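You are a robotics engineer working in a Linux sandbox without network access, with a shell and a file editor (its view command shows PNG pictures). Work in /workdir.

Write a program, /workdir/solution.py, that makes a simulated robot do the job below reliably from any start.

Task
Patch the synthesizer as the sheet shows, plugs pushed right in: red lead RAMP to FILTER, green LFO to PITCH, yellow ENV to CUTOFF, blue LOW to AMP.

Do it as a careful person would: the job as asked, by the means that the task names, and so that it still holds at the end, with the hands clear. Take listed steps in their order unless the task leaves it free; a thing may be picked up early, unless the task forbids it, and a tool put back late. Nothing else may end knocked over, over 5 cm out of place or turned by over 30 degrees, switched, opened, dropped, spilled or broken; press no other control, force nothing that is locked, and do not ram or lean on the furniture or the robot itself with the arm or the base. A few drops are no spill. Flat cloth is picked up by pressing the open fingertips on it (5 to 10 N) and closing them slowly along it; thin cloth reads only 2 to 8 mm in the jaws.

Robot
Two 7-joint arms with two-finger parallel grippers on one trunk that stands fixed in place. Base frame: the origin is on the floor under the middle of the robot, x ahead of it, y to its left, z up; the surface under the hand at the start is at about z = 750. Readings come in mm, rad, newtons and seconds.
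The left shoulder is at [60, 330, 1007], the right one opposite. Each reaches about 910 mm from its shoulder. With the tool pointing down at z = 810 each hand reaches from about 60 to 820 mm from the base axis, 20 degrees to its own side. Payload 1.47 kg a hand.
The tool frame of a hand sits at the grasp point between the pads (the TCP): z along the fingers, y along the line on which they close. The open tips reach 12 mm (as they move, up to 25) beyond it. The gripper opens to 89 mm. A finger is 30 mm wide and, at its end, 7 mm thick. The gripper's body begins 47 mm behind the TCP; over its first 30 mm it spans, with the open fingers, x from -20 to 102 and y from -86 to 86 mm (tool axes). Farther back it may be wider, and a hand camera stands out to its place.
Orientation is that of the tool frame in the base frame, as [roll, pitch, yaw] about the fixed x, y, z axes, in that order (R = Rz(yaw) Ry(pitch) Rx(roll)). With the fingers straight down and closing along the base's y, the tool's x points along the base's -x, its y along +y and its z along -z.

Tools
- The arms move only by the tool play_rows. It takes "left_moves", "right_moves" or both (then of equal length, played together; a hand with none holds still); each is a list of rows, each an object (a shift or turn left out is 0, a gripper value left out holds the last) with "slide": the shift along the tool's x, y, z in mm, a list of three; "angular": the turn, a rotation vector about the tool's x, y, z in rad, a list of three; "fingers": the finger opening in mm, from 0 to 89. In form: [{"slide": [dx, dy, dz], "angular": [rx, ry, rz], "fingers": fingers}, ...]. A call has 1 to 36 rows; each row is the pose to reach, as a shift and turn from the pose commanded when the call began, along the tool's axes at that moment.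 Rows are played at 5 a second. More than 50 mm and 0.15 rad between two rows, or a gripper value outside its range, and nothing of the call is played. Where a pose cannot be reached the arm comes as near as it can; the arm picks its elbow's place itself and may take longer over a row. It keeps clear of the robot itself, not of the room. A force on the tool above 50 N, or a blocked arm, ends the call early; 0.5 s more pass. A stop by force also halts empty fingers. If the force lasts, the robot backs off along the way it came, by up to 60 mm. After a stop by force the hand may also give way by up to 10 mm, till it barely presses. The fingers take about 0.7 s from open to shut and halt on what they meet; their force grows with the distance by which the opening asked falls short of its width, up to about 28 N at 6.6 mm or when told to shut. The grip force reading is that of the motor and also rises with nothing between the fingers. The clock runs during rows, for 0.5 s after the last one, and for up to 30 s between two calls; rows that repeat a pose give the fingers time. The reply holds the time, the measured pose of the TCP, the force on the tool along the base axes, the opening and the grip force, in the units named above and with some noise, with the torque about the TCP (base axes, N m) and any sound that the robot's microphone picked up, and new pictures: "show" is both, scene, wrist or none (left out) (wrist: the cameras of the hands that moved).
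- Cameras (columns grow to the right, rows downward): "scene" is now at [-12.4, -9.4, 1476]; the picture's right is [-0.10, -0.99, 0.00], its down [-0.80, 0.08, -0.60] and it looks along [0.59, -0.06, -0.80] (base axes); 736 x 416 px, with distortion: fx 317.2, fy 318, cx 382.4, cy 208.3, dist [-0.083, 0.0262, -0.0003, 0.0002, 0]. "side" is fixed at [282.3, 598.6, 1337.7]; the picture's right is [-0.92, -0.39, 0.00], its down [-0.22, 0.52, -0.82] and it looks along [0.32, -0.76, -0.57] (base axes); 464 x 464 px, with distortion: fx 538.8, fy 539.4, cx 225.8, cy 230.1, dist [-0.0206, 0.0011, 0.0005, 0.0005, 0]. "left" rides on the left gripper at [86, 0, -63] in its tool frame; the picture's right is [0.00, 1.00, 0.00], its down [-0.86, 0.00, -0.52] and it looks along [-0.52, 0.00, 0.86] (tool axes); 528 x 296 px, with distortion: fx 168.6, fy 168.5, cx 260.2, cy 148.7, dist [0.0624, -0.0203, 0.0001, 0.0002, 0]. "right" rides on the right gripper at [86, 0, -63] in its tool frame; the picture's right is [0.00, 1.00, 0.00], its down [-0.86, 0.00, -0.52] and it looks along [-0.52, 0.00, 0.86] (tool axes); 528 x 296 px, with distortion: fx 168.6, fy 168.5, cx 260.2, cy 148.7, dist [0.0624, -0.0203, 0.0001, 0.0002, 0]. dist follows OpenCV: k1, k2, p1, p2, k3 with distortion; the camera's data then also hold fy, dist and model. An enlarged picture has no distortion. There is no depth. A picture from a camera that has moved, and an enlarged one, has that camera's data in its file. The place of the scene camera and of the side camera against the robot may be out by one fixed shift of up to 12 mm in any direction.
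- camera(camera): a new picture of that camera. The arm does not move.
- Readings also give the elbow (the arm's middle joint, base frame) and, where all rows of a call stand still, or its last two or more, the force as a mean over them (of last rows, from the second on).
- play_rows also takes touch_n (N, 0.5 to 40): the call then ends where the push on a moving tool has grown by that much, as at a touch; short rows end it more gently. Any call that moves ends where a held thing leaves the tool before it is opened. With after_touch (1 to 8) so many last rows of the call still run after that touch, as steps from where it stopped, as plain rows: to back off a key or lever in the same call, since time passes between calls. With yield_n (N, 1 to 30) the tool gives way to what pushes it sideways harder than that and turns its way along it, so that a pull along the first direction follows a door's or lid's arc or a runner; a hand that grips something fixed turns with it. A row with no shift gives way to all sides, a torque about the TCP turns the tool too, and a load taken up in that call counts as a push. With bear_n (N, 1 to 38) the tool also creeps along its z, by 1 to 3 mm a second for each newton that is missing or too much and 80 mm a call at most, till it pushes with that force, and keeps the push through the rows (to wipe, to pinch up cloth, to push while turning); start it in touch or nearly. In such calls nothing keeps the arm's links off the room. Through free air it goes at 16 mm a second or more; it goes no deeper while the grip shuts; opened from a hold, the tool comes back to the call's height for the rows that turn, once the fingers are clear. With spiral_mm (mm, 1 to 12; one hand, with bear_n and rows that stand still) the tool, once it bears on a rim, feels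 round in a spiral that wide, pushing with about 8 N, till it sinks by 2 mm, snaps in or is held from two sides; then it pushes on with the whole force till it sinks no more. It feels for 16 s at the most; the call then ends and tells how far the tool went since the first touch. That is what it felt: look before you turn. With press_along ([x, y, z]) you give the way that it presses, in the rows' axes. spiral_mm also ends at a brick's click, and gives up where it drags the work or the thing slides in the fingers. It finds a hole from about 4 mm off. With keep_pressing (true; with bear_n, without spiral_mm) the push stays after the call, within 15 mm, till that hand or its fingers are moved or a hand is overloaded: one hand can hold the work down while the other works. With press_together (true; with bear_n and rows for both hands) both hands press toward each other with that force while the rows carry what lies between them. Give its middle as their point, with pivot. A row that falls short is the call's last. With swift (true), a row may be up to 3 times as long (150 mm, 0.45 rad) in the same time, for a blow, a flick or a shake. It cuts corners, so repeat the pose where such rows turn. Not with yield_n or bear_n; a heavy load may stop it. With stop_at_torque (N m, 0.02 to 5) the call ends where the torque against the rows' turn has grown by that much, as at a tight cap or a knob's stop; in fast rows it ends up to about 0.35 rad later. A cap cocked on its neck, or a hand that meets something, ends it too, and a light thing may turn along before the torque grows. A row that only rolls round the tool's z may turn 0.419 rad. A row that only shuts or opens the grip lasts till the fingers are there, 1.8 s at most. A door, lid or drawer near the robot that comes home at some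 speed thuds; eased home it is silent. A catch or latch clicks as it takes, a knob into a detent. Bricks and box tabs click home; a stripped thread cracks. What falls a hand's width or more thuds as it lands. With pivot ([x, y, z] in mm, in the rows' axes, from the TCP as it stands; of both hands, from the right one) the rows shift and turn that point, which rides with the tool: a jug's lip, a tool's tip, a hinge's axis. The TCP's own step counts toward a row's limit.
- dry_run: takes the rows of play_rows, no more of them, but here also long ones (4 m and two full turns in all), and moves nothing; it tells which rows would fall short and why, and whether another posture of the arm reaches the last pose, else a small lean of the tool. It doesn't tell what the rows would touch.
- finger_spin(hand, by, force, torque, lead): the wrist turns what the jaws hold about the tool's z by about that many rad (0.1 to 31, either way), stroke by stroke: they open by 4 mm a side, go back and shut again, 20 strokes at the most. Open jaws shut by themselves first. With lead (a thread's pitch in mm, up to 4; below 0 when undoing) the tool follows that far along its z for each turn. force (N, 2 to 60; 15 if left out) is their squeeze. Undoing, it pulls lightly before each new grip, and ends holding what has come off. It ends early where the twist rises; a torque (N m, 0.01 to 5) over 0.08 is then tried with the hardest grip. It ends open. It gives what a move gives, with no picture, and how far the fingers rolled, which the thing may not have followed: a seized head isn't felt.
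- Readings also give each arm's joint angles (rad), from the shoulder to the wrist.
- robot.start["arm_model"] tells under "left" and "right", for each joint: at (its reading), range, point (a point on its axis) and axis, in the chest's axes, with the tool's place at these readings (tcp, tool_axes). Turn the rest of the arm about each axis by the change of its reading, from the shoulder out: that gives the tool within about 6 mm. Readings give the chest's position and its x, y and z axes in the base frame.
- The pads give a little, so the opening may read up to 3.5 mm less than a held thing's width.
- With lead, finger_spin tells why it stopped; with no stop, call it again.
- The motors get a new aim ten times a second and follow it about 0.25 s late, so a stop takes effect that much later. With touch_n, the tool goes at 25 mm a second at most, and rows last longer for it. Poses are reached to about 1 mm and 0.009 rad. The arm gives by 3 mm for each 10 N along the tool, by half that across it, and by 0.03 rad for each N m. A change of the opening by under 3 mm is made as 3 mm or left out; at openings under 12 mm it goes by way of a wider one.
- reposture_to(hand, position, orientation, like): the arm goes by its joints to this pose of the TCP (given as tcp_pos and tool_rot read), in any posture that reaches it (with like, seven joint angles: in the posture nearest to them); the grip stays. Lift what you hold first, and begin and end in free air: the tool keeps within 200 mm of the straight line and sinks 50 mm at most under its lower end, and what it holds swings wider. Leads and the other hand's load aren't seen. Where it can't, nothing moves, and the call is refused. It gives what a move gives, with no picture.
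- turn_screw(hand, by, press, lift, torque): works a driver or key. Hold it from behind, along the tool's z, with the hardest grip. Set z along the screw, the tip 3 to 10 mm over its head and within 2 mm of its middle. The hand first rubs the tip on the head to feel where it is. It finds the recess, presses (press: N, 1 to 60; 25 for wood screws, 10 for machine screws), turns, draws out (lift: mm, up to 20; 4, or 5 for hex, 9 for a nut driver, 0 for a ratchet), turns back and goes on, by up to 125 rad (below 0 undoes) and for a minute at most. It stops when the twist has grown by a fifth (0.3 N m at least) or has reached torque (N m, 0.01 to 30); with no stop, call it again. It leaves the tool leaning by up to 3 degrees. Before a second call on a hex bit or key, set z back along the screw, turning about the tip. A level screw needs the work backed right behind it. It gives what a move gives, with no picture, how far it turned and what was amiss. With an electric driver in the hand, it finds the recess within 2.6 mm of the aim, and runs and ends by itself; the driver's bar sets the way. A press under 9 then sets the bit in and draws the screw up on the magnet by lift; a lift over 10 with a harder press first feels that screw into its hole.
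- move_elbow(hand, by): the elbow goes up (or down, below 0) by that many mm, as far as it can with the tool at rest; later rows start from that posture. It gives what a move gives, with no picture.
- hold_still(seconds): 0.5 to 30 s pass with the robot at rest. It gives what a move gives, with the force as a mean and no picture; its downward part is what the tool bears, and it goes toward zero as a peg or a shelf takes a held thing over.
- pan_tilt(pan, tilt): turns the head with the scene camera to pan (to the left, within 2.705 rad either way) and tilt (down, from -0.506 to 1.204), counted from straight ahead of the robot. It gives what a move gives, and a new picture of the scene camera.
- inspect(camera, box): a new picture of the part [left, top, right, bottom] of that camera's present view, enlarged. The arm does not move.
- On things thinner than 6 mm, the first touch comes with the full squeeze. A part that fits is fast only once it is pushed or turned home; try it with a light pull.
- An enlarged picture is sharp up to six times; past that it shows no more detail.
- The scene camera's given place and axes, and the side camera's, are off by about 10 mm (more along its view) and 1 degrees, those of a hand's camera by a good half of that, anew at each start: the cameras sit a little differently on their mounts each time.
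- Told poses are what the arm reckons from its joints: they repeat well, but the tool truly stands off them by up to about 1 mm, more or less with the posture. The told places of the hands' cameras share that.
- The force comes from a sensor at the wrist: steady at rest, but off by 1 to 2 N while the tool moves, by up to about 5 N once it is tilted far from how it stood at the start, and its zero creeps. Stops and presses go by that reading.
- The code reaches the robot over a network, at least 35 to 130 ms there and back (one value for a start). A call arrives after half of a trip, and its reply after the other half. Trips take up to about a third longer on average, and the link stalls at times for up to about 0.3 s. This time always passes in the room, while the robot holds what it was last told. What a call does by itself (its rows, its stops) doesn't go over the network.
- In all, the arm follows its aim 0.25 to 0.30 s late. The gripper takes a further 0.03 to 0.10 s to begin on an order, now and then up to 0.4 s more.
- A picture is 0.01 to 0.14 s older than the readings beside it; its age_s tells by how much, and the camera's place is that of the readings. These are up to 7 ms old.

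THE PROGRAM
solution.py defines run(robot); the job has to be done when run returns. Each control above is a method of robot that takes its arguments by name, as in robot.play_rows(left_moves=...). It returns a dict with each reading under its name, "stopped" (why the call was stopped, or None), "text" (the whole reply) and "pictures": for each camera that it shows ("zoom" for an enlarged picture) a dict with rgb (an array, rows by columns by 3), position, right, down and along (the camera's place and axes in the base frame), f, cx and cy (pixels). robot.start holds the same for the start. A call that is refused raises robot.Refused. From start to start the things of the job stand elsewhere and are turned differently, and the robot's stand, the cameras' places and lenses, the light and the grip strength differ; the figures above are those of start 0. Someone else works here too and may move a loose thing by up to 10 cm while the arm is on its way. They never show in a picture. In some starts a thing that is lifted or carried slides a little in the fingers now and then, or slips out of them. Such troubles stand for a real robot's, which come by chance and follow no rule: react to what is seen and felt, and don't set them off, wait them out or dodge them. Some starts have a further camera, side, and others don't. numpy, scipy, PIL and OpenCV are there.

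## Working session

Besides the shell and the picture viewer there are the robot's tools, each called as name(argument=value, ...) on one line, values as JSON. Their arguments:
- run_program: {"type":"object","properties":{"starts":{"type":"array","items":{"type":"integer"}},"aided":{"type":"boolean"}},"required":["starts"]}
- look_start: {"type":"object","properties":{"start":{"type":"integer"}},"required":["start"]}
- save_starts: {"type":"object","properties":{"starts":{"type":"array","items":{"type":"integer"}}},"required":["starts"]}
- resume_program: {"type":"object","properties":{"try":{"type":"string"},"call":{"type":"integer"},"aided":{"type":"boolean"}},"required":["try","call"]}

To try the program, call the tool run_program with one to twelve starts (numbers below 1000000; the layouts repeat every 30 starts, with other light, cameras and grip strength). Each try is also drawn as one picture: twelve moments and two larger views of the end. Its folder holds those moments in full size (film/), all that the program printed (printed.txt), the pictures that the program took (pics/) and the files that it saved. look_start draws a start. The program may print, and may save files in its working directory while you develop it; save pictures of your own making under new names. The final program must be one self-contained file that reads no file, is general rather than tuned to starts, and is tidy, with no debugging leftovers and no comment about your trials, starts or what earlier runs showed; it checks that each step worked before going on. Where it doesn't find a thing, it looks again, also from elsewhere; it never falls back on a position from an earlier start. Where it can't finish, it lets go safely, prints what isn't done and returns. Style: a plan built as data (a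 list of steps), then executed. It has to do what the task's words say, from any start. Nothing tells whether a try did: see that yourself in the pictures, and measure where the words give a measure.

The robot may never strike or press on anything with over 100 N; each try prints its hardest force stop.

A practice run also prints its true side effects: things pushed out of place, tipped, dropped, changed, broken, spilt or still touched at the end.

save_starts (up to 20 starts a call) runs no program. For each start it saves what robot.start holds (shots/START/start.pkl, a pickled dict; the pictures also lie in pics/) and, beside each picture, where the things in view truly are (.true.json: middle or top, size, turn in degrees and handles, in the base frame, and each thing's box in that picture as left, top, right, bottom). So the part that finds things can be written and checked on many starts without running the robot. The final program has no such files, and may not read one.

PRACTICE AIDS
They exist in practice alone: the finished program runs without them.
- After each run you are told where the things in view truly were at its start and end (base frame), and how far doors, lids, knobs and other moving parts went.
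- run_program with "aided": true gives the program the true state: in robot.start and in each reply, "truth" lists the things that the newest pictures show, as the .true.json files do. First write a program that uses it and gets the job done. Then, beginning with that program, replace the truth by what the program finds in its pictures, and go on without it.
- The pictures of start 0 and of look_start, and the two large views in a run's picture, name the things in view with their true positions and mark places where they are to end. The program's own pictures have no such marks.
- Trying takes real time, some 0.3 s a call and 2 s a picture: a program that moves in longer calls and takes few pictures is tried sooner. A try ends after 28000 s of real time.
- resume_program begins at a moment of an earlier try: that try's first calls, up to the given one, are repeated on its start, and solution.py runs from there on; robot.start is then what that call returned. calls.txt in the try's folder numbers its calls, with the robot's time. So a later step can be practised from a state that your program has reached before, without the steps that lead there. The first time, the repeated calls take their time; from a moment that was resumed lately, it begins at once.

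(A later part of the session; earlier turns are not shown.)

run_program(starts=[1038,1039,1040,1041,1042,1043,1044,1045,1046,1047,1048,1049], aided=false)

```text
start 1038: the program ran to its end; ended at 861 s after 368 calls; force stops 0; side effects: none; picture: runs/042_start1038/film.png
truly, at the start (base frame, mm): red patch lead middle [569.0, 178.0, 753.0]; red plug middle [458.0, 250.0, 757.0], turned 66.0 degrees; red plug middle [441.0, 212.0, 757.0], turned 66.0 degrees; green patch lead middle [553.0, 179.0, 756.0]; green plug middle [466.0, 153.0, 757.0], turned 70.0 degrees; green plug middle [452.0, 113.0, 757.0], turned 70.0 degrees; yellow patch lead middle [767.0, -136.0, 773.0]; yellow plug middle [678.0, -155.0, 757.0], turned 103.0 degrees; yellow plug middle [687.0, -195.0, 757.0], turned 103.0 degrees; blue patch lead middle [735.0, -262.0, 753.0]; blue plug middle [612.0, -276.0, 757.0], turned 102.0 degrees; blue plug middle [621.0, -317.0, 757.0], turned 102.0 degrees; synthesizer tune knob middle [666.0, 96.0, 814.0], turned to 135.0 degrees (shut 0.0, open 270.0); synthesizer level knob middle [661.0, -72.0, 814.0], turned to 135.0 degrees (shut 0.0, open 270.0); patch synthesizer middle [608.0, 13.0, 779.0], turned -92.0 degrees; synthesizer decay knob middle [663.0, -16.0, 814.0], turned to 135.0 degrees (shut 0.0, open 270.0)
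truly, at the end (base frame, mm): red patch lead middle [630.0, 36.0, 847.0]; red plug middle [560.0, 60.0, 813.0], turned 9.0 degrees; red plug middle [609.0, 103.0, 813.0], turned 17.0 degrees; green patch lead middle [577.0, 40.0, 831.0]; green plug middle [561.0, 104.0, 813.0], turned 1.0 degrees; green plug middle [606.0, 13.0, 813.0], turned 116.0 degrees; yellow patch lead middle [589.0, 7.0, 884.0]; yellow plug middle [605.0, -32.0, 813.0], turned -177.0 degrees; yellow plug middle [557.0, -31.0, 813.0], turned 69.0 degrees; blue patch lead middle [618.0, -24.0, 881.0]; blue plug middle [555.0, -75.0, 813.0], turned -169.0 degrees; blue plug middle [603.0, -77.0, 813.0], turned -111.0 degrees
truly, parts that move: synthesizer tune knob turns from 0 (shut) to 270 (open) degrees: 135 at the start, 135 to 135 on the way, 135 at the end; synthesizer level knob turns from 0 (shut) to 270 (open) degrees: 135 at the start, 135 to 135 on the way, 135 at the end; synthesizer decay knob turns from 0 (shut) to 270 (open) degrees: 135 at the start, 135 to 135 on the way, 135 at the end; synthesizer speed knob turns from 0 (shut) to 270 (open) degrees: 135 at the start, 135 to 135 on the way, 135 at the end
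push a yellow plug into ENV: the left hand met something on its way
The synthesizer is patched.

start 1039: the program ran to its end; ended at 722 s after 320 calls; force stops 0; side effects: none; picture: runs/042_start1039/film.png
truly, at the start (base frame, mm): red patch lead middle [507.0, 155.0, 753.0]; red plug middle [380.0, 137.0, 757.0], turned 100.0 degrees; red plug middle [387.0, 96.0, 757.0], turned 100.0 degrees; green patch lead middle [692.0, 69.0, 753.0]; green plug middle [578.0, 135.0, 757.0], turned 69.0 degrees; green plug middle [563.0, 96.0, 757.0], turned 69.0 degrees; yellow patch lead middle [598.0, -264.0, 753.0]; yellow plug middle [467.0, -248.0, 757.0], turned 92.0 degrees; yellow plug middle [469.0, -290.0, 757.0], turned 92.0 degrees; blue patch lead middle [697.0, -423.0, 753.0]; blue plug middle [598.0, -336.0, 757.0], turned 58.0 degrees; blue plug middle [576.0, -372.0, 757.0], turned 58.0 degrees; synthesizer level knob middle [582.0, -171.0, 814.0], turned to 135.0 degrees (shut 0.0, open 270.0); synthesizer tune knob middle [606.0, -5.0, 814.0], turned to 135.0 degrees (shut 0.0, open 270.0); synthesizer speed knob middle [598.0, -61.0, 814.0], turned to 135.0 degrees (shut 0.0, open 270.0); patch synthesizer middle [538.0, -80.0, 779.0], turned -98.0 degrees
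truly, at the end (base frame, mm): red patch lead middle [559.0, -64.0, 894.0]; red plug middle [497.0, -29.0, 813.0], turned -4.0 degrees; red plug middle [551.0, 9.0, 813.0], turned 31.0 degrees; green patch lead middle [585.0, -31.0, 885.0]; green plug middle [504.0, 16.0, 813.0], turned -15.0 degrees; green plug middle [538.0, -80.0, 813.0], turned 146.0 degrees; yellow patch lead middle [512.0, -54.0, 893.0]; yellow plug middle [532.0, -125.0, 813.0], turned 123.0 degrees; yellow plug middle [485.0, -118.0, 813.0], turned 180.0 degrees; blue patch lead middle [500.0, -101.0, 896.0]; blue plug middle [526.0, -169.0, 813.0], turned 123.0 degrees; blue plug middle [478.0, -163.0, 812.0], turned -165.0 degrees; synthesizer level knob middle [582.0, -171.0, 814.0], turned to 135.0 degrees (shut 0.0, open 270.0)
truly, parts that move: synthesizer level knob turns from 0 (shut) to 270 (open) degrees: 135 at the start, 135 to 135 on the way, 135 at the end; synthesizer tune knob turns from 0 (shut) to 270 (open) degrees: 135 at the start, 135 to 135 on the way, 135 at the end; synthesizer speed knob turns from 0 (shut) to 270 (open) degrees: 135 at the start, 135 to 135 on the way, 135 at the end; synthesizer decay knob turns from 0 (shut) to 270 (open) degrees: 135 at the start, 135 to 135 on the way, 135 at the end
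The synthesizer is patched.

start 1040: the program ran to its end; ended at 751 s after 320 calls; force stops 0; side effects: none; picture: runs/042_start1040/film.png
truly, at the start (base frame, mm): red patch lead middle [707.0, 194.0, 753.0]; red plug middle [605.0, 278.0, 757.0], turned 60.0 degrees; red plug middle [584.0, 242.0, 757.0], turned 60.0 degrees; green patch lead middle [596.0, 143.0, 753.0]; green plug middle [468.0, 173.0, 757.0], turned 86.0 degrees; green plug middle [465.0, 131.0, 757.0], turned 86.0 degrees; yellow patch lead middle [664.0, -216.0, 753.0]; yellow plug middle [536.0, -197.0, 757.0], turned 90.0 degrees; yellow plug middle [536.0, -239.0, 757.0], turned 90.0 degrees; blue patch lead middle [502.0, -273.0, 753.0]; blue plug middle [391.0, -204.0, 757.0], turned 67.0 degrees; blue plug middle [374.0, -242.0, 757.0], turned 67.0 degrees; synthesizer tune knob middle [589.0, 42.0, 814.0], turned to 135.0 degrees (shut 0.0, open 270.0); synthesizer speed knob middle [588.0, -14.0, 814.0], turned to 135.0 degrees (shut 0.0, open 270.0); patch synthesizer middle [532.0, -41.0, 779.0], turned -91.0 degrees; synthesizer level knob middle [587.0, -126.0, 814.0], turned to 135.0 degrees (shut 0.0, open 270.0)
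truly, at the end (base frame, mm): red patch lead middle [561.0, -21.0, 860.0]; red plug middle [533.0, 49.0, 813.0], turned -25.0 degrees; red plug middle [484.0, 4.0, 813.0], turned -3.0 degrees; green patch lead middle [558.0, 11.0, 914.0]; green plug middle [485.0, 49.0, 813.0], turned -4.0 degrees; green plug middle [532.0, -41.0, 813.0], turned 163.0 degrees; yellow patch lead middle [494.0, -21.0, 889.0]; yellow plug middle [531.0, -86.0, 813.0], turned 128.0 degrees; yellow plug middle [483.0, -86.0, 813.0], turned -171.0 degrees; blue patch lead middle [503.0, -108.0, 848.0]; blue plug middle [531.0, -131.0, 813.0], turned 5.0 degrees; blue plug middle [483.0, -131.0, 813.0], turned -159.0 degrees
truly, parts that move: synthesizer tune knob turns from 0 (shut) to 270 (open) degrees: 135 at the start, 135 to 135 on the way, 135 at the end; synthesizer speed knob turns from 0 (shut) to 270 (open) degrees: 135 at the start, 135 to 135 on the way, 135 at the end; synthesizer level knob turns from 0 (shut) to 270 (open) degrees: 135 at the start, 135 to 135 on the way, 135 at the end; synthesizer decay knob turns from 0 (shut) to 270 (open) degrees: 135 at the start, 135 to 135 on the way, 135 at the end
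The synthesizer is patched.

start 1041: the program ran to its end; ended at 880 s after 411 calls; force stops 0; side effects: none; picture: runs/042_start1041/film.png
truly, at the start (base frame, mm): red patch lead middle [810.0, 238.0, 753.0]; red plug middle [699.0, 308.0, 757.0], turned 67.0 degrees; red plug middle [682.0, 270.0, 757.0], turned 67.0 degrees; green patch lead middle [619.0, 233.0, 753.0]; green plug middle [498.0, 209.0, 757.0], turned 111.0 degrees; green plug middle [514.0, 171.0, 757.0], turned 111.0 degrees; yellow patch lead middle [634.0, -160.0, 753.0]; yellow plug middle [511.0, -114.0, 757.0], turned 79.0 degrees; yellow plug middle [503.0, -155.0, 757.0], turned 79.0 degrees; blue patch lead middle [812.0, -193.0, 756.0]; blue plug middle [740.0, -209.0, 757.0], turned 97.0 degrees; blue plug middle [746.0, -251.0, 757.0], turned 97.0 degrees; synthesizer level knob middle [708.0, -64.0, 814.0], turned to 135.0 degrees (shut 0.0, open 270.0); patch synthesizer middle [652.0, 20.0, 779.0], turned -90.0 degrees
truly, at the end (base frame, mm): red patch lead middle [688.0, 53.0, 872.0]; red plug middle [604.0, 65.0, 813.0], turned 115.0 degrees; red plug middle [652.0, 110.0, 813.0], turned 132.0 degrees; green patch lead middle [683.0, 57.0, 908.0]; green plug middle [604.0, 110.0, 813.0], turned 14.0 degrees; green plug middle [652.0, 20.0, 813.0], turned 123.0 degrees; yellow patch lead middle [631.0, 43.0, 891.0]; yellow plug middle [652.0, -25.0, 813.0], turned 121.0 degrees; yellow plug middle [604.0, -25.0, 813.0], turned -166.0 degrees; blue patch lead middle [602.0, -288.0, 758.0]; blue plug middle [527.0, -262.0, 757.0], turned 62.0 degrees; blue plug middle [552.0, -241.0, 757.0], turned 15.0 degrees
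truly, parts that move: synthesizer level knob turns from 0 (shut) to 270 (open) degrees: 135 at the start, 135 to 135 on the way, 135 at the end; synthesizer tune knob turns from 0 (shut) to 270 (open) degrees: 135 at the start, 135 to 135 on the way, 135 at the end; synthesizer speed knob turns from 0 (shut) to 270 (open) degrees: 135 at the start, 135 to 135 on the way, 135 at the end; synthesizer decay knob turns from 0 (shut) to 270 (open) degrees: 135 at the start, 135 to 135 on the way, 135 at the end
push a blue plug into AMP: a finger came down on something beside the plug
push a blue plug into AMP: a finger came down on something beside the plug
push a blue plug into AMP: a finger came down on something beside the plug
push a blue plug into AMP: a finger came down on something beside the plug
push a blue plug into AMP: there is no way to take hold of the blue lead
push a blue plug into AMP: there is no way to take hold of the blue lead
push a blue plug into AMP: there is no way to take hold of the blue lead
push a blue plug into AMP: there is no way to take hold of the blue lead
push a blue plug into AMP: there is no way to take hold of the blue lead
push a blue plug into AMP: there is no way to take hold of the blue lead
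push a blue plug into AMP: there is no way to take hold of the blue lead
Not done: push a blue plug into AMP; push a blue plug into LOW

start 1042: the program ran to its end; ended at 757 s after 323 calls; force stops 0; side effects: none; picture: runs/042_start1042/film.png
truly, at the start (base frame, mm): red patch lead middle [674.0, 320.0, 753.0]; red plug middle [548.0, 281.0, 757.0], turned 116.0 degrees; red plug middle [567.0, 244.0, 757.0], turned 116.0 degrees; green patch lead middle [707.0, 148.0, 753.0]; green plug middle [579.0, 176.0, 757.0], turned 87.0 degrees; green plug middle [577.0, 134.0, 757.0], turned 87.0 degrees; yellow patch lead middle [664.0, -218.0, 753.0]; yellow plug middle [537.0, -186.0, 757.0], turned 85.0 degrees; yellow plug middle [533.0, -227.0, 757.0], turned 85.0 degrees; blue patch lead middle [701.0, -295.0, 754.0]; blue plug middle [609.0, -304.0, 757.0], turned 76.0 degrees; blue plug middle [598.0, -344.0, 757.0], turned 76.0 degrees; synthesizer tune knob middle [604.0, 55.0, 814.0], turned to 135.0 degrees (shut 0.0, open 270.0); synthesizer speed knob middle [600.0, -1.0, 814.0], turned to 135.0 degrees (shut 0.0, open 270.0); synthesizer level knob middle [591.0, -113.0, 814.0], turned to 135.0 degrees (shut 0.0, open 270.0); patch synthesizer middle [542.0, -25.0, 779.0], turned -94.0 degrees
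truly, at the end (base frame, mm): red patch lead middle [566.0, -13.0, 875.0]; red plug middle [548.0, 65.0, 813.0], turned -30.0 degrees; red plug middle [497.0, 24.0, 813.0], turned -14.0 degrees; green patch lead middle [584.0, 31.0, 890.0]; green plug middle [501.0, 68.0, 813.0], turned -14.0 degrees; green plug middle [542.0, -25.0, 813.0], turned 171.0 degrees; yellow patch lead middle [515.0, 0.0, 888.0]; yellow plug middle [538.0, -70.0, 813.0], turned 113.0 degrees; yellow plug middle [491.0, -66.0, 813.0], turned -170.0 degrees; blue patch lead middle [508.0, -134.0, 894.0]; blue plug middle [487.0, -111.0, 813.0], turned -163.0 degrees; blue plug middle [535.0, -115.0, 813.0], turned 175.0 degrees
truly, parts that move: synthesizer tune knob turns from 0 (shut) to 270 (open) degrees: 135 at the start, 135 to 135 on the way, 135 at the end; synthesizer speed knob turns from 0 (shut) to 270 (open) degrees: 135 at the start, 135 to 135 on the way, 135 at the end; synthesizer level knob turns from 0 (shut) to 270 (open) degrees: 135 at the start, 135 to 135 on the way, 135 at the end; synthesizer decay knob turns from 0 (shut) to 270 (open) degrees: 135 at the start, 135 to 135 on the way, 135 at the end
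The synthesizer is patched.

start 1043: the program ran to its end; ended at 1002 s after 418 calls; force stops 0; side effects: none; picture: runs/042_start1043/film.png
truly, at the start (base frame, mm): red patch lead middle [786.0, 112.0, 753.0]; red plug middle [667.0, 168.0, 757.0], turned 74.0 degrees; red plug middle [656.0, 128.0, 757.0], turned 74.0 degrees; green patch lead middle [589.0, 16.0, 753.0]; green plug middle [471.0, 52.0, 757.0], turned 69.0 degrees; green plug middle [456.0, 13.0, 757.0], turned 69.0 degrees; yellow patch lead middle [579.0, -246.0, 753.0]; yellow plug middle [450.0, -220.0, 758.0], turned 87.0 degrees; yellow plug middle [448.0, -261.0, 757.0], turned 87.0 degrees; blue patch lead middle [750.0, -390.0, 753.0]; blue plug middle [647.0, -422.0, 757.0], turned 103.0 degrees; blue plug middle [657.0, -462.0, 757.0], turned 103.0 degrees; synthesizer tune knob middle [677.0, -53.0, 814.0], turned to 135.0 degrees (shut 0.0, open 270.0); synthesizer speed knob middle [675.0, -109.0, 814.0], turned to 135.0 degrees (shut 0.0, open 270.0); patch synthesizer middle [618.0, -135.0, 779.0], turned -92.0 degrees; synthesizer level knob middle [671.0, -221.0, 814.0], turned to 135.0 degrees (shut 0.0, open 270.0)
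truly, at the end (base frame, mm): red patch lead middle [632.0, -124.0, 869.0]; red plug middle [571.0, -87.0, 813.0], turned 12.0 degrees; red plug middle [620.0, -44.0, 813.0], turned 52.0 degrees; green patch lead middle [580.0, -126.0, 833.0]; green plug middle [617.0, -133.0, 813.0], turned -35.0 degrees; green plug middle [572.0, -42.0, 813.0], turned 7.0 degrees; yellow patch lead middle [650.0, -157.0, 892.0]; yellow plug middle [615.0, -178.0, 813.0], turned 118.0 degrees; yellow plug middle [567.0, -177.0, 813.0], turned -177.0 degrees; blue patch lead middle [582.0, -254.0, 908.0]; blue plug middle [566.0, -222.0, 813.0], turned 179.0 degrees; blue plug middle [614.0, -224.0, 813.0], turned -102.0 degrees
truly, parts that move: synthesizer tune knob turns from 0 (shut) to 270 (open) degrees: 135 at the start, 135 to 135 on the way, 135 at the end; synthesizer speed knob turns from 0 (shut) to 270 (open) degrees: 135 at the start, 135 to 135 on the way, 135 at the end; synthesizer level knob turns from 0 (shut) to 270 (open) degrees: 135 at the start, 135 to 135 on the way, 135 at the end; synthesizer decay knob turns from 0 (shut) to 270 (open) degrees: 135 at the start, 135 to 135 on the way, 135 at the end
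push a green plug into LFO: the hand's camera does not show the plug where it was seen
push a green plug into LFO: the hand's camera does not show the plug where it was seen
push a blue plug into LOW: the lead slipped out of the right hand
The synthesizer is patched.

start 1044: the program ran to its end; ended at 892 s after 383 calls; force stops 0; side effects: none; picture: runs/042_start1044/film.png
truly, at the start (base frame, mm): red patch lead middle [725.0, 110.0, 753.0]; red plug middle [604.0, 162.0, 757.0], turned 76.0 degrees; red plug middle [594.0, 121.0, 757.0], turned 76.0 degrees; green patch lead middle [527.0, -102.0, 753.0]; green plug middle [403.0, -58.0, 757.0], turned 79.0 degrees; green plug middle [395.0, -99.0, 757.0], turned 79.0 degrees; yellow patch lead middle [549.0, -256.0, 753.0]; yellow plug middle [420.0, -282.0, 757.0], turned 110.0 degrees; yellow plug middle [435.0, -321.0, 757.0], turned 110.0 degrees; blue patch lead middle [705.0, -398.0, 753.0]; blue plug middle [590.0, -372.0, 757.0], turned 86.0 degrees; blue plug middle [587.0, -413.0, 757.0], turned 86.0 degrees; synthesizer tune knob middle [642.0, -36.0, 814.0], turned to 135.0 degrees (shut 0.0, open 270.0); synthesizer level knob middle [646.0, -204.0, 814.0], turned to 135.0 degrees (shut 0.0, open 270.0); synthesizer decay knob middle [645.0, -148.0, 814.0], turned to 135.0 degrees (shut 0.0, open 270.0); patch synthesizer middle [588.0, -121.0, 779.0], turned -88.0 degrees
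truly, at the end (base frame, mm): red patch lead middle [601.0, -101.0, 862.0]; red plug middle [581.0, -31.0, 813.0], turned -87.0 degrees; red plug middle [535.0, -78.0, 813.0], turned 0.0 degrees; green patch lead middle [588.0, -108.0, 859.0]; green plug middle [585.0, -120.0, 813.0], turned 16.0 degrees; green plug middle [533.0, -33.0, 813.0], turned 9.0 degrees; yellow patch lead middle [558.0, -100.0, 894.0]; yellow plug middle [588.0, -165.0, 813.0], turned 142.0 degrees; yellow plug middle [540.0, -168.0, 813.0], turned -177.0 degrees; blue patch lead middle [564.0, -165.0, 900.0]; blue plug middle [590.0, -210.0, 813.0], turned 134.0 degrees; blue plug middle [542.0, -213.0, 813.0], turned -177.0 degrees
truly, parts that move: synthesizer tune knob turns from 0 (shut) to 270 (open) degrees: 135 at the start, 135 to 135 on the way, 135 at the end; synthesizer level knob turns from 0 (shut) to 270 (open) degrees: 135 at the start, 135 to 135 on the way, 135 at the end; synthesizer decay knob turns from 0 (shut) to 270 (open) degrees: 135 at the start, 135 to 135 on the way, 135 at the end; synthesizer speed knob turns from 0 (shut) to 270 (open) degrees: 135 at the start, 135 to 135 on the way, 135 at the end
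The synthesizer is patched.

start 1045: the program ran to its end; ended at 751 s after 316 calls; force stops 0; side effects: none; picture: runs/042_start1045/film.png
truly, at the start (base frame, mm): red patch lead middle [829.0, 370.0, 753.0]; red plug middle [698.0, 387.0, 757.0], turned 92.0 degrees; red plug middle [700.0, 345.0, 757.0], turned 92.0 degrees; green patch lead middle [774.0, 280.0, 753.0]; green plug middle [643.0, 272.0, 757.0], turned 103.0 degrees; green plug middle [652.0, 231.0, 757.0], turned 103.0 degrees; yellow patch lead middle [775.0, -118.0, 753.0]; yellow plug middle [659.0, -94.0, 757.0], turned 79.0 degrees; yellow plug middle [651.0, -135.0, 757.0], turned 79.0 degrees; blue patch lead middle [604.0, -158.0, 753.0]; blue plug middle [481.0, -107.0, 757.0], turned 81.0 degrees; blue plug middle [475.0, -149.0, 757.0], turned 81.0 degrees; synthesizer tune knob middle [691.0, 148.0, 814.0], turned to 135.0 degrees (shut 0.0, open 270.0); synthesizer speed knob middle [690.0, 92.0, 814.0], turned to 135.0 degrees (shut 0.0, open 270.0); patch synthesizer middle [634.0, 65.0, 779.0], turned -90.0 degrees; synthesizer decay knob middle [690.0, 36.0, 814.0], turned to 135.0 degrees (shut 0.0, open 270.0)
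truly, at the end (base frame, mm): red patch lead middle [643.0, 117.0, 923.0]; red plug middle [586.0, 110.0, 813.0], turned 6.0 degrees; red plug middle [635.0, 155.0, 813.0], turned 56.0 degrees; green patch lead middle [657.0, 100.0, 918.0]; green plug middle [587.0, 155.0, 813.0], turned 7.0 degrees; green plug middle [634.0, 65.0, 813.0], turned 151.0 degrees; yellow patch lead middle [622.0, 44.0, 897.0]; yellow plug middle [586.0, 20.0, 813.0], turned 177.0 degrees; yellow plug middle [634.0, 20.0, 813.0], turned -112.0 degrees; blue patch lead middle [613.0, 39.0, 896.0]; blue plug middle [633.0, -25.0, 813.0], turned 116.0 degrees; blue plug middle [585.0, -25.0, 813.0], turned -174.0 degrees
truly, parts that move: synthesizer tune knob turns from 0 (shut) to 270 (open) degrees: 135 at the start, 135 to 135 on the way, 135 at the end; synthesizer speed knob turns from 0 (shut) to 270 (open) degrees: 135 at the start, 135 to 135 on the way, 135 at the end; synthesizer decay knob turns from 0 (shut) to 270 (open) degrees: 135 at the start, 135 to 135 on the way, 135 at the end; synthesizer level knob turns from 0 (shut) to 270 (open) degrees: 135 at the start, 135 to 135 on the way, 135 at the end
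The synthesizer is patched.

start 1046: the program ran to its end; ended at 741 s after 324 calls; force stops 0; side effects: none; picture: runs/042_start1046/film.png
truly, at the start (base frame, mm): red patch lead middle [584.0, 290.0, 753.0]; red plug middle [453.0, 280.0, 757.0], turned 103.0 degrees; red plug middle [463.0, 240.0, 757.0], turned 103.0 degrees; green patch lead middle [724.0, 113.0, 753.0]; green plug middle [615.0, 184.0, 757.0], turned 63.0 degrees; green plug middle [596.0, 147.0, 757.0], turned 63.0 degrees; yellow patch lead middle [576.0, -236.0, 753.0]; yellow plug middle [452.0, -190.0, 757.0], turned 79.0 degrees; yellow plug middle [444.0, -231.0, 757.0], turned 79.0 degrees; blue patch lead middle [520.0, -339.0, 753.0]; blue plug middle [400.0, -285.0, 757.0], turned 75.0 degrees; blue plug middle [389.0, -325.0, 757.0], turned 75.0 degrees; synthesizer level knob middle [584.0, -108.0, 814.0], turned to 135.0 degrees (shut 0.0, open 270.0); synthesizer tune knob middle [586.0, 60.0, 814.0], turned to 135.0 degrees (shut 0.0, open 270.0); synthesizer decay knob middle [584.0, -52.0, 814.0], turned to 135.0 degrees (shut 0.0, open 270.0); synthesizer speed knob middle [585.0, 4.0, 814.0], turned to 135.0 degrees (shut 0.0, open 270.0)
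truly, at the end (base frame, mm): red patch lead middle [569.0, 36.0, 878.0]; red plug middle [481.0, 22.0, 812.0], turned -9.0 degrees; red plug middle [530.0, 67.0, 813.0], turned 93.0 degrees; green patch lead middle [568.0, 21.0, 875.0]; green plug middle [482.0, 67.0, 813.0], turned -10.0 degrees; green plug middle [529.0, -23.0, 813.0], turned 178.0 degrees; yellow patch lead middle [501.0, 0.0, 890.0]; yellow plug middle [528.0, -68.0, 813.0], turned 132.0 degrees; yellow plug middle [480.0, -68.0, 813.0], turned -174.0 degrees; blue patch lead middle [518.0, -46.0, 888.0]; blue plug middle [480.0, -113.0, 813.0], turned -164.0 degrees; blue plug middle [527.0, -113.0, 813.0], turned -153.0 degrees
truly, parts that move: synthesizer level knob turns from 0 (shut) to 270 (open) degrees: 135 at the start, 135 to 135 on the way, 135 at the end; synthesizer tune knob turns from 0 (shut) to 270 (open) degrees: 135 at the start, 135 to 135 on the way, 135 at the end; synthesizer decay knob turns from 0 (shut) to 270 (open) degrees: 135 at the start, 135 to 135 on the way, 135 at the end; synthesizer speed knob turns from 0 (shut) to 270 (open) degrees: 135 at the start, 135 to 135 on the way, 135 at the end
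The synthesizer is patched.

start 1047: the program ran to its end; ended at 842 s after 395 calls; force stops 0; side effects: none; picture: runs/042_start1047/film.png
truly, at the start (base frame, mm): red patch lead middle [494.0, 162.0, 753.0]; red plug middle [379.0, 97.0, 757.0], turned 129.0 degrees; red plug middle [406.0, 64.0, 757.0], turned 129.0 degrees; green patch lead middle [674.0, 151.0, 753.0]; green plug middle [542.0, 149.0, 757.0], turned 100.0 degrees; green plug middle [549.0, 108.0, 757.0], turned 100.0 degrees; yellow patch lead middle [618.0, -268.0, 753.0]; yellow plug middle [488.0, -244.0, 757.0], turned 89.0 degrees; yellow plug middle [487.0, -286.0, 757.0], turned 89.0 degrees; blue patch lead middle [538.0, -327.0, 753.0]; blue plug middle [406.0, -353.0, 757.0], turned 123.0 degrees; blue plug middle [429.0, -389.0, 757.0], turned 123.0 degrees; synthesizer tune knob middle [604.0, 13.0, 814.0], turned to 135.0 degrees (shut 0.0, open 270.0); synthesizer speed knob middle [612.0, -42.0, 814.0], turned to 135.0 degrees (shut 0.0, open 270.0); synthesizer level knob middle [628.0, -153.0, 814.0], turned to 135.0 degrees (shut 0.0, open 270.0); synthesizer decay knob middle [620.0, -98.0, 814.0], turned to 135.0 degrees (shut 0.0, open 270.0)
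truly, at the end (base frame, mm): red patch lead middle [583.0, -55.0, 877.0]; red plug middle [507.0, -40.0, 813.0], turned 9.0 degrees; red plug middle [548.0, 11.0, 813.0], turned 122.0 degrees; green patch lead middle [589.0, -17.0, 895.0]; green plug middle [501.0, 5.0, 813.0], turned -6.0 degrees; green plug middle [561.0, -78.0, 813.0], turned 168.0 degrees; yellow patch lead middle [566.0, -61.0, 889.0]; yellow plug middle [520.0, -129.0, 813.0], turned 168.0 degrees; yellow plug middle [567.0, -122.0, 813.0], turned -176.0 degrees; blue patch lead middle [545.0, -106.0, 894.0]; blue plug middle [573.0, -167.0, 813.0], turned 106.0 degrees; blue plug middle [526.0, -174.0, 813.0], turned -174.0 degrees
truly, parts that move: synthesizer tune knob turns from 0 (shut) to 270 (open) degrees: 135 at the start, 135 to 135 on the way, 135 at the end; synthesizer speed knob turns from 0 (shut) to 270 (open) degrees: 135 at the start, 135 to 135 on the way, 135 at the end; synthesizer level knob turns from 0 (shut) to 270 (open) degrees: 135 at the start, 135 to 135 on the way, 135 at the end; synthesizer decay knob turns from 0 (shut) to 270 (open) degrees: 135 at the start, 135 to 135 on the way, 135 at the end
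calibrate the cameras on the synthesizer's panel: the panel was seen too seldom to calibrate the cameras
push a red plug into RAMP: the RAMP jack is not where it was
push a yellow plug into CUTOFF: a finger came down on something beside the plug
The synthesizer is patched.

start 1048: the program ran to its end; ended at 868 s after 382 calls; force stops 0; side effects: none; picture: runs/042_start1048/film.png
truly, at the start (base frame, mm): red patch lead middle [725.0, 268.0, 753.0]; red plug middle [599.0, 305.0, 757.0], turned 83.0 degrees; red plug middle [594.0, 263.0, 757.0], turned 83.0 degrees; green patch lead middle [659.0, 84.0, 753.0]; green plug middle [560.0, 171.0, 757.0], turned 58.0 degrees; green plug middle [538.0, 136.0, 758.0], turned 58.0 degrees; yellow patch lead middle [569.0, -204.0, 753.0]; yellow plug middle [446.0, -158.0, 757.0], turned 78.0 degrees; yellow plug middle [437.0, -199.0, 757.0], turned 78.0 degrees; blue patch lead middle [724.0, -291.0, 753.0]; blue plug middle [613.0, -332.0, 757.0], turned 122.0 degrees; blue plug middle [635.0, -367.0, 757.0], turned 122.0 degrees; synthesizer level knob middle [686.0, -119.0, 814.0], turned to 135.0 degrees (shut 0.0, open 270.0); patch synthesizer middle [628.0, -36.0, 779.0], turned -89.0 degrees; synthesizer decay knob middle [685.0, -63.0, 814.0], turned to 135.0 degrees (shut 0.0, open 270.0); synthesizer tune knob middle [682.0, 49.0, 814.0], turned to 135.0 degrees (shut 0.0, open 270.0)
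truly, at the end (base frame, mm): red patch lead middle [648.0, -15.0, 893.0]; red plug middle [623.0, 52.0, 813.0], turned -55.0 degrees; red plug middle [577.0, 5.0, 813.0], turned 0.0 degrees; green patch lead middle [635.0, 0.0, 918.0]; green plug middle [575.0, 50.0, 813.0], turned -54.0 degrees; green plug middle [627.0, -38.0, 813.0], turned 158.0 degrees; yellow patch lead middle [610.0, -18.0, 894.0]; yellow plug middle [628.0, -83.0, 813.0], turned 101.0 degrees; yellow plug middle [580.0, -85.0, 813.0], turned -179.0 degrees; blue patch lead middle [642.0, -109.0, 892.0]; blue plug middle [582.0, -130.0, 813.0], turned -167.0 degrees; blue plug middle [630.0, -128.0, 813.0], turned -155.0 degrees
truly, parts that move: synthesizer level knob turns from 0 (shut) to 270 (open) degrees: 135 at the start, 135 to 135 on the way, 135 at the end; synthesizer decay knob turns from 0 (shut) to 270 (open) degrees: 135 at the start, 135 to 135 on the way, 135 at the end; synthesizer tune knob turns from 0 (shut) to 270 (open) degrees: 135 at the start, 135 to 135 on the way, 135 at the end; synthesizer speed knob turns from 0 (shut) to 270 (open) degrees: 135 at the start, 135 to 135 on the way, 135 at the end
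push a green plug into PITCH: the cord is caught
The synthesizer is patched.

start 1049: the program ran to its end; ended at 733 s after 321 calls; force stops 0; side effects: none; picture: runs/042_start1049/film.png
truly, at the start (base frame, mm): red patch lead middle [672.0, 294.0, 753.0]; red plug middle [544.0, 262.0, 757.0], turned 114.0 degrees; red plug middle [561.0, 223.0, 757.0], turned 114.0 degrees; green patch lead middle [619.0, 119.0, 753.0]; green plug middle [494.0, 124.0, 757.0], turned 85.0 degrees; green plug middle [490.0, 83.0, 757.0], turned 85.0 degrees; yellow patch lead middle [672.0, -194.0, 753.0]; yellow plug middle [539.0, -186.0, 757.0], turned 106.0 degrees; yellow plug middle [550.0, -227.0, 757.0], turned 106.0 degrees; blue patch lead middle [753.0, -332.0, 753.0]; blue plug middle [623.0, -312.0, 757.0], turned 91.0 degrees; blue plug middle [623.0, -354.0, 757.0], turned 91.0 degrees; synthesizer level knob middle [737.0, -125.0, 814.0], turned to 135.0 degrees (shut 0.0, open 270.0); patch synthesizer middle [687.0, -37.0, 779.0], turned -94.0 degrees; synthesizer decay knob middle [741.0, -69.0, 814.0], turned to 135.0 degrees (shut 0.0, open 270.0); synthesizer tune knob middle [749.0, 43.0, 814.0], turned to 135.0 degrees (shut 0.0, open 270.0)
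truly, at the end (base frame, mm): red patch lead middle [727.0, 0.0, 884.0]; red plug middle [643.0, 11.0, 813.0], turned 22.0 degrees; red plug middle [694.0, 53.0, 813.0], turned 33.0 degrees; green patch lead middle [728.0, -6.0, 864.0]; green plug middle [687.0, -37.0, 813.0], turned -52.0 degrees; green plug middle [646.0, 56.0, 813.0], turned 23.0 degrees; yellow patch lead middle [721.0, -52.0, 878.0]; yellow plug middle [684.0, -82.0, 813.0], turned 96.0 degrees; yellow plug middle [637.0, -78.0, 813.0], turned 176.0 degrees; blue patch lead middle [672.0, -60.0, 888.0]; blue plug middle [633.0, -123.0, 813.0], turned 164.0 degrees; blue plug middle [681.0, -127.0, 813.0], turned -101.0 degrees
truly, parts that move: synthesizer level knob turns from 0 (shut) to 270 (open) degrees: 135 at the start, 135 to 135 on the way, 135 at the end; synthesizer decay knob turns from 0 (shut) to 270 (open) degrees: 135 at the start, 135 to 135 on the way, 135 at the end; synthesizer tune knob turns from 0 (shut) to 270 (open) degrees: 135 at the start, 135 to 135 on the way, 135 at the end; synthesizer speed knob turns from 0 (shut) to 270 (open) degrees: 135 at the start, 135 to 135 on the way, 135 at the end
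The synthesizer is patched.
```

```bash
cd /workdir; cat tmp/p.py; ls runs/042_start1041/pics | tail -60 | tr '\n' ' '; echo; sed -n '230,420p' runs/042_start1041/calls.txt | cut -c1-110 | awk '{print}' | head -200
```

```text
import sys,glob,os; sys.path.insert(0,'/workdir/dev')
from lib import *
# usage: p.py cols scale run:a-b,c   (picture numbers of a clean run)
cols,sc=int(sys.argv[1]),float(sys.argv[2]); ims=[]
for a in sys.argv[3:]:
    run,sel=a.split(':'); d='/workdir/runs/'+run.replace('_','_start')
    ins=[l.split() for l in open(d+'/calls.txt') if 'inspect' in l]
    fs=sorted(glob.glob(d+'/pics/*zoom*.png'))
    for k,f in enumerate(fs):
        n=int(ins[k][0]); ok=False
        for s in sel.split(','):
            if s==str(n) or ('-' in s and int(s.split('-')[0])<=n<=int(s.split('-')[1])): ok=True
        if ok:
            im=cv2.imread(f); k=sc*528/im.shape[1]; im=cv2.resize(im,(int(528*sc),int(296*sc)),interpolation=cv2.INTER_AREA if k<1 else cv2.INTER_CUBIC)
            cv2.putText(im,f"{run[4:]}:{n}",(3,13),0,.45,(0,255,255)); ims.append(im)
tile(ims,cols)
377_zoom.json 377_zoom.png 381_zoom.json 381_zoom.png 388_zoom.json 388_zoom.png 389_zoom.json 389_zoom.png 392_zoom.json 392_zoom.png 394_zoom.json 394_zoom.png 398_zoom.json 398_zoom.png 404_zoom.json 404_zoom.png 405_zoom.json 405_zoom.png 408_zoom.json 408_zoom.png 413_zoom.json 413_zoom.png 414_zoom.json 414_zoom.png 417_zoom.json 417_zoom.png 421_zoom.json 421_zoom.png 422_zoom.json 422_zoom.png 425_zoom.json 425_zoom.png 429_zoom.json 429_zoom.png 430_zoom.json 430_zoom.png 433_zoom.json 433_zoom.png 438_zoom.json 438_zoom.png 439_zoom.json 439_zoom.png 442_zoom.json 442_zoom.png 446_zoom.json 446_zoom.png 447_zoom.json 447_zoom.png 450_zoom.json 450_zoom.png 454_zoom.json 454_zoom.png 455_zoom.json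 455_zoom.png 458_zoom.json 458_zoom.png 462_zoom.json 462_zoom.png 463_zoom.json 463_zoom.png 
230 515.2 s play_rows
231 518.6 s play_rows
232 518.6 s inspect
233 520.4 s play_rows
234 523.1 s play_rows
235 524.1 s play_rows
236 525.7 s play_rows
237 530.9 s play_rows
238 535.0 s reposture_to
239 536.2 s reposture_to
240 537.0 s play_rows
241 539.8 s play_rows
242 539.8 s inspect
243 539.9 s inspect
244 542.9 s play_rows
245 544.1 s play_rows
246 546.8 s play_rows
247 550.2 s play_rows
248 553.7 s play_rows
249 555.3 s play_rows
250 557.1 s play_rows
251 563.4 s play_rows
252 569.2 s play_rows
253 572.7 s reposture_to
254 573.5 s play_rows
255 573.6 s inspect
256 574.0 s inspect
257 577.6 s reposture_to
258 578.4 s play_rows
259 578.4 s inspect
260 579.8 s play_rows
261 579.9 s inspect
262 581.5 s play_rows
263 583.1 s play_rows
264 586.5 s play_rows
265 586.5 s inspect
266 588.4 s play_rows
267 591.5 s play_rows
268 592.5 s play_rows
269 594.3 s play_rows
270 599.9 s play_rows
271 605.2 s play_rows
272 610.4 s play_rows
273 614.8 s play_rows
274 617.4 s reposture_to
275 618.2 s play_rows
276 620.4 s play_rows
277 623.2 s play_rows
278 625.8 s play_rows
279 628.0 s reposture_to
280 628.8 s play_rows
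281 632.0 s play_rows
282 635.9 s play_rows
283 636.9 s play_rows
284 638.5 s play_rows
285 650.4 s play_rows
286 651.9 s reposture_to
287 652.7 s play_rows
288 652.8 s inspect
289 653.2 s inspect
290 657.6 s reposture_to
291 658.4 s play_rows
292 658.5 s inspect
293 659.9 s play_rows
294 659.9 s inspect
295 664.5 s reposture_to
296 665.3 s play_rows
297 666.3 s play_rows
298 667.7 s play_rows
299 671.1 s play_rows
300 671.1 s inspect
301 673.1 s play_rows
302 674.5 s play_rows
303 686.4 s play_rows
304 688.4 s reposture_to
305 689.2 s play_rows
306 689.3 s inspect
307 689.7 s inspect
308 693.5 s reposture_to
309 694.2 s play_rows
310 694.3 s inspect
311 695.7 s play_rows
312 695.8 s inspect
313 697.7 s play_rows
314 699.1 s play_rows
315 702.6 s play_rows
316 702.7 s inspect
317 704.5 s play_rows
318 705.9 s play_rows
319 717.8 s play_rows
320 719.9 s reposture_to
321 720.7 s play_rows
322 720.8 s inspect
323 721.2 s inspect
324 725.2 s reposture_to
325 726.0 s play_rows
326 726.1 s inspect
327 727.5 s play_rows
328 727.5 s inspect
329 730.1 s play_rows
330 731.5 s play_rows
331 734.9 s play_rows
332 735.0 s inspect
333 736.8 s play_rows
334 738.2 s play_rows
335 750.1 s play_rows
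336 752.3 s reposture_to
337 753.1 s play_rows
338 753.1 s inspect
339 753.5 s inspect
340 757.3 s reposture_to
341 758.1 s play_rows
342 758.1 s inspect
343 759.5 s play_rows
344 759.6 s inspect
345 761.5 s play_rows
346 762.9 s play_rows
347 766.3 s play_rows
348 766.4 s inspect
349 768.2 s play_rows
350 769.5 s play_rows
351 781.3 s play_rows
352 783.6 s reposture_to
353 784.4 s play_rows
354 784.4 s inspect
355 784.8 s inspect
356 788.0 s reposture_to
357 788.8 s play_rows
358 788.8 s inspect
359 795.4 s play_rows
360 796.9 s reposture_to
361 797.8 s play_rows
362 797.8 s inspect
363 798.2 s inspect
364 801.4 s reposture_to
365 802.2 s play_rows
366 802.2 s inspect
367 808.8 s play_rows
368 811.2 s reposture_to
369 812.8 s play_rows
370 812.8 s inspect
371 813.2 s inspect
372 816.4 s reposture_to
373 817.2 s play_rows
374 817.4 s inspect
375 824.0 s play_rows
376 825.3 s reposture_to
377 826.1 s play_rows
378 826.2 s inspect
379 826.6 s inspect
380 829.8 s reposture_to
381 830.6 s play_rows
382 830.7 s inspect
383 837.3 s play_rows
384 838.8 s reposture_to
385 839.6 s play_rows
386 839.7 s inspect
387 840.1 s inspect
388 843.3 s reposture_to
389 844.1 s play_rows
390 844.2 s inspect
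391 850.8 s play_rows
392 852.1 s reposture_to
393 852.9 s play_rows
394 853.0 s inspect
395 853.4 s inspect
396 856.8 s reposture_to
397 857.6 s play_rows
398 857.7 s inspect
399 864.3 s play_rows
400 865.8 s reposture_to
401 866.6 s play_rows
402 866.7 s inspect
403 867.1 s inspect
404 870.3 s reposture_to
405 871.1 s play_rows
406 871.2 s inspect
407 877.8 s play_rows
408 879.1 s reposture_to
409 879.9 s play_rows
410 880.0 s inspect
411 880.4 s inspect
```

View /workdir/runs/042_start1041/film.png

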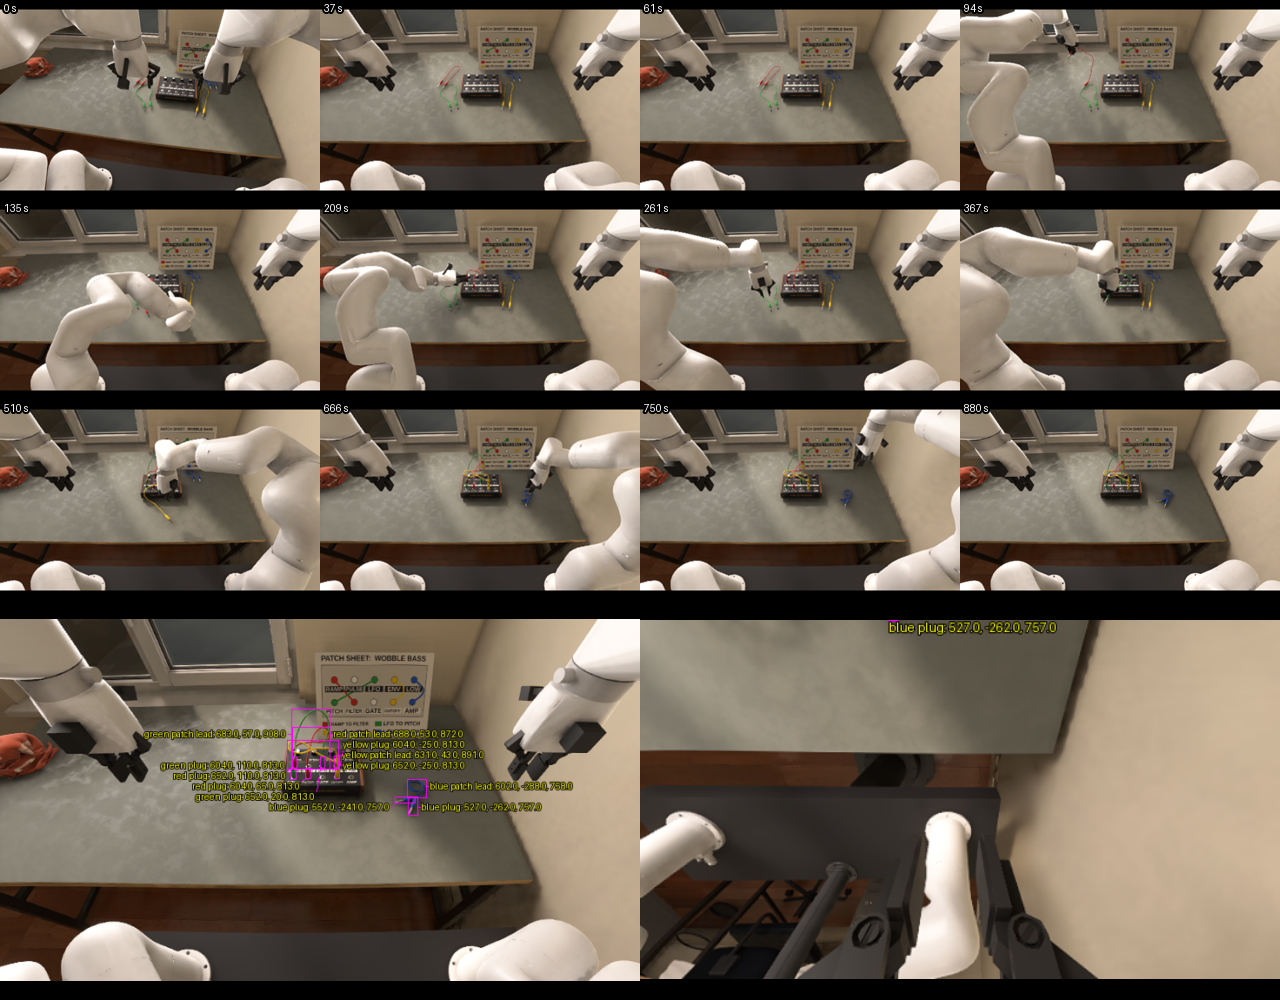

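```bash
cd /workdir; python3 tmp/p.py 3 0.9 042_1041:259-366
```

```text
(no output)
```

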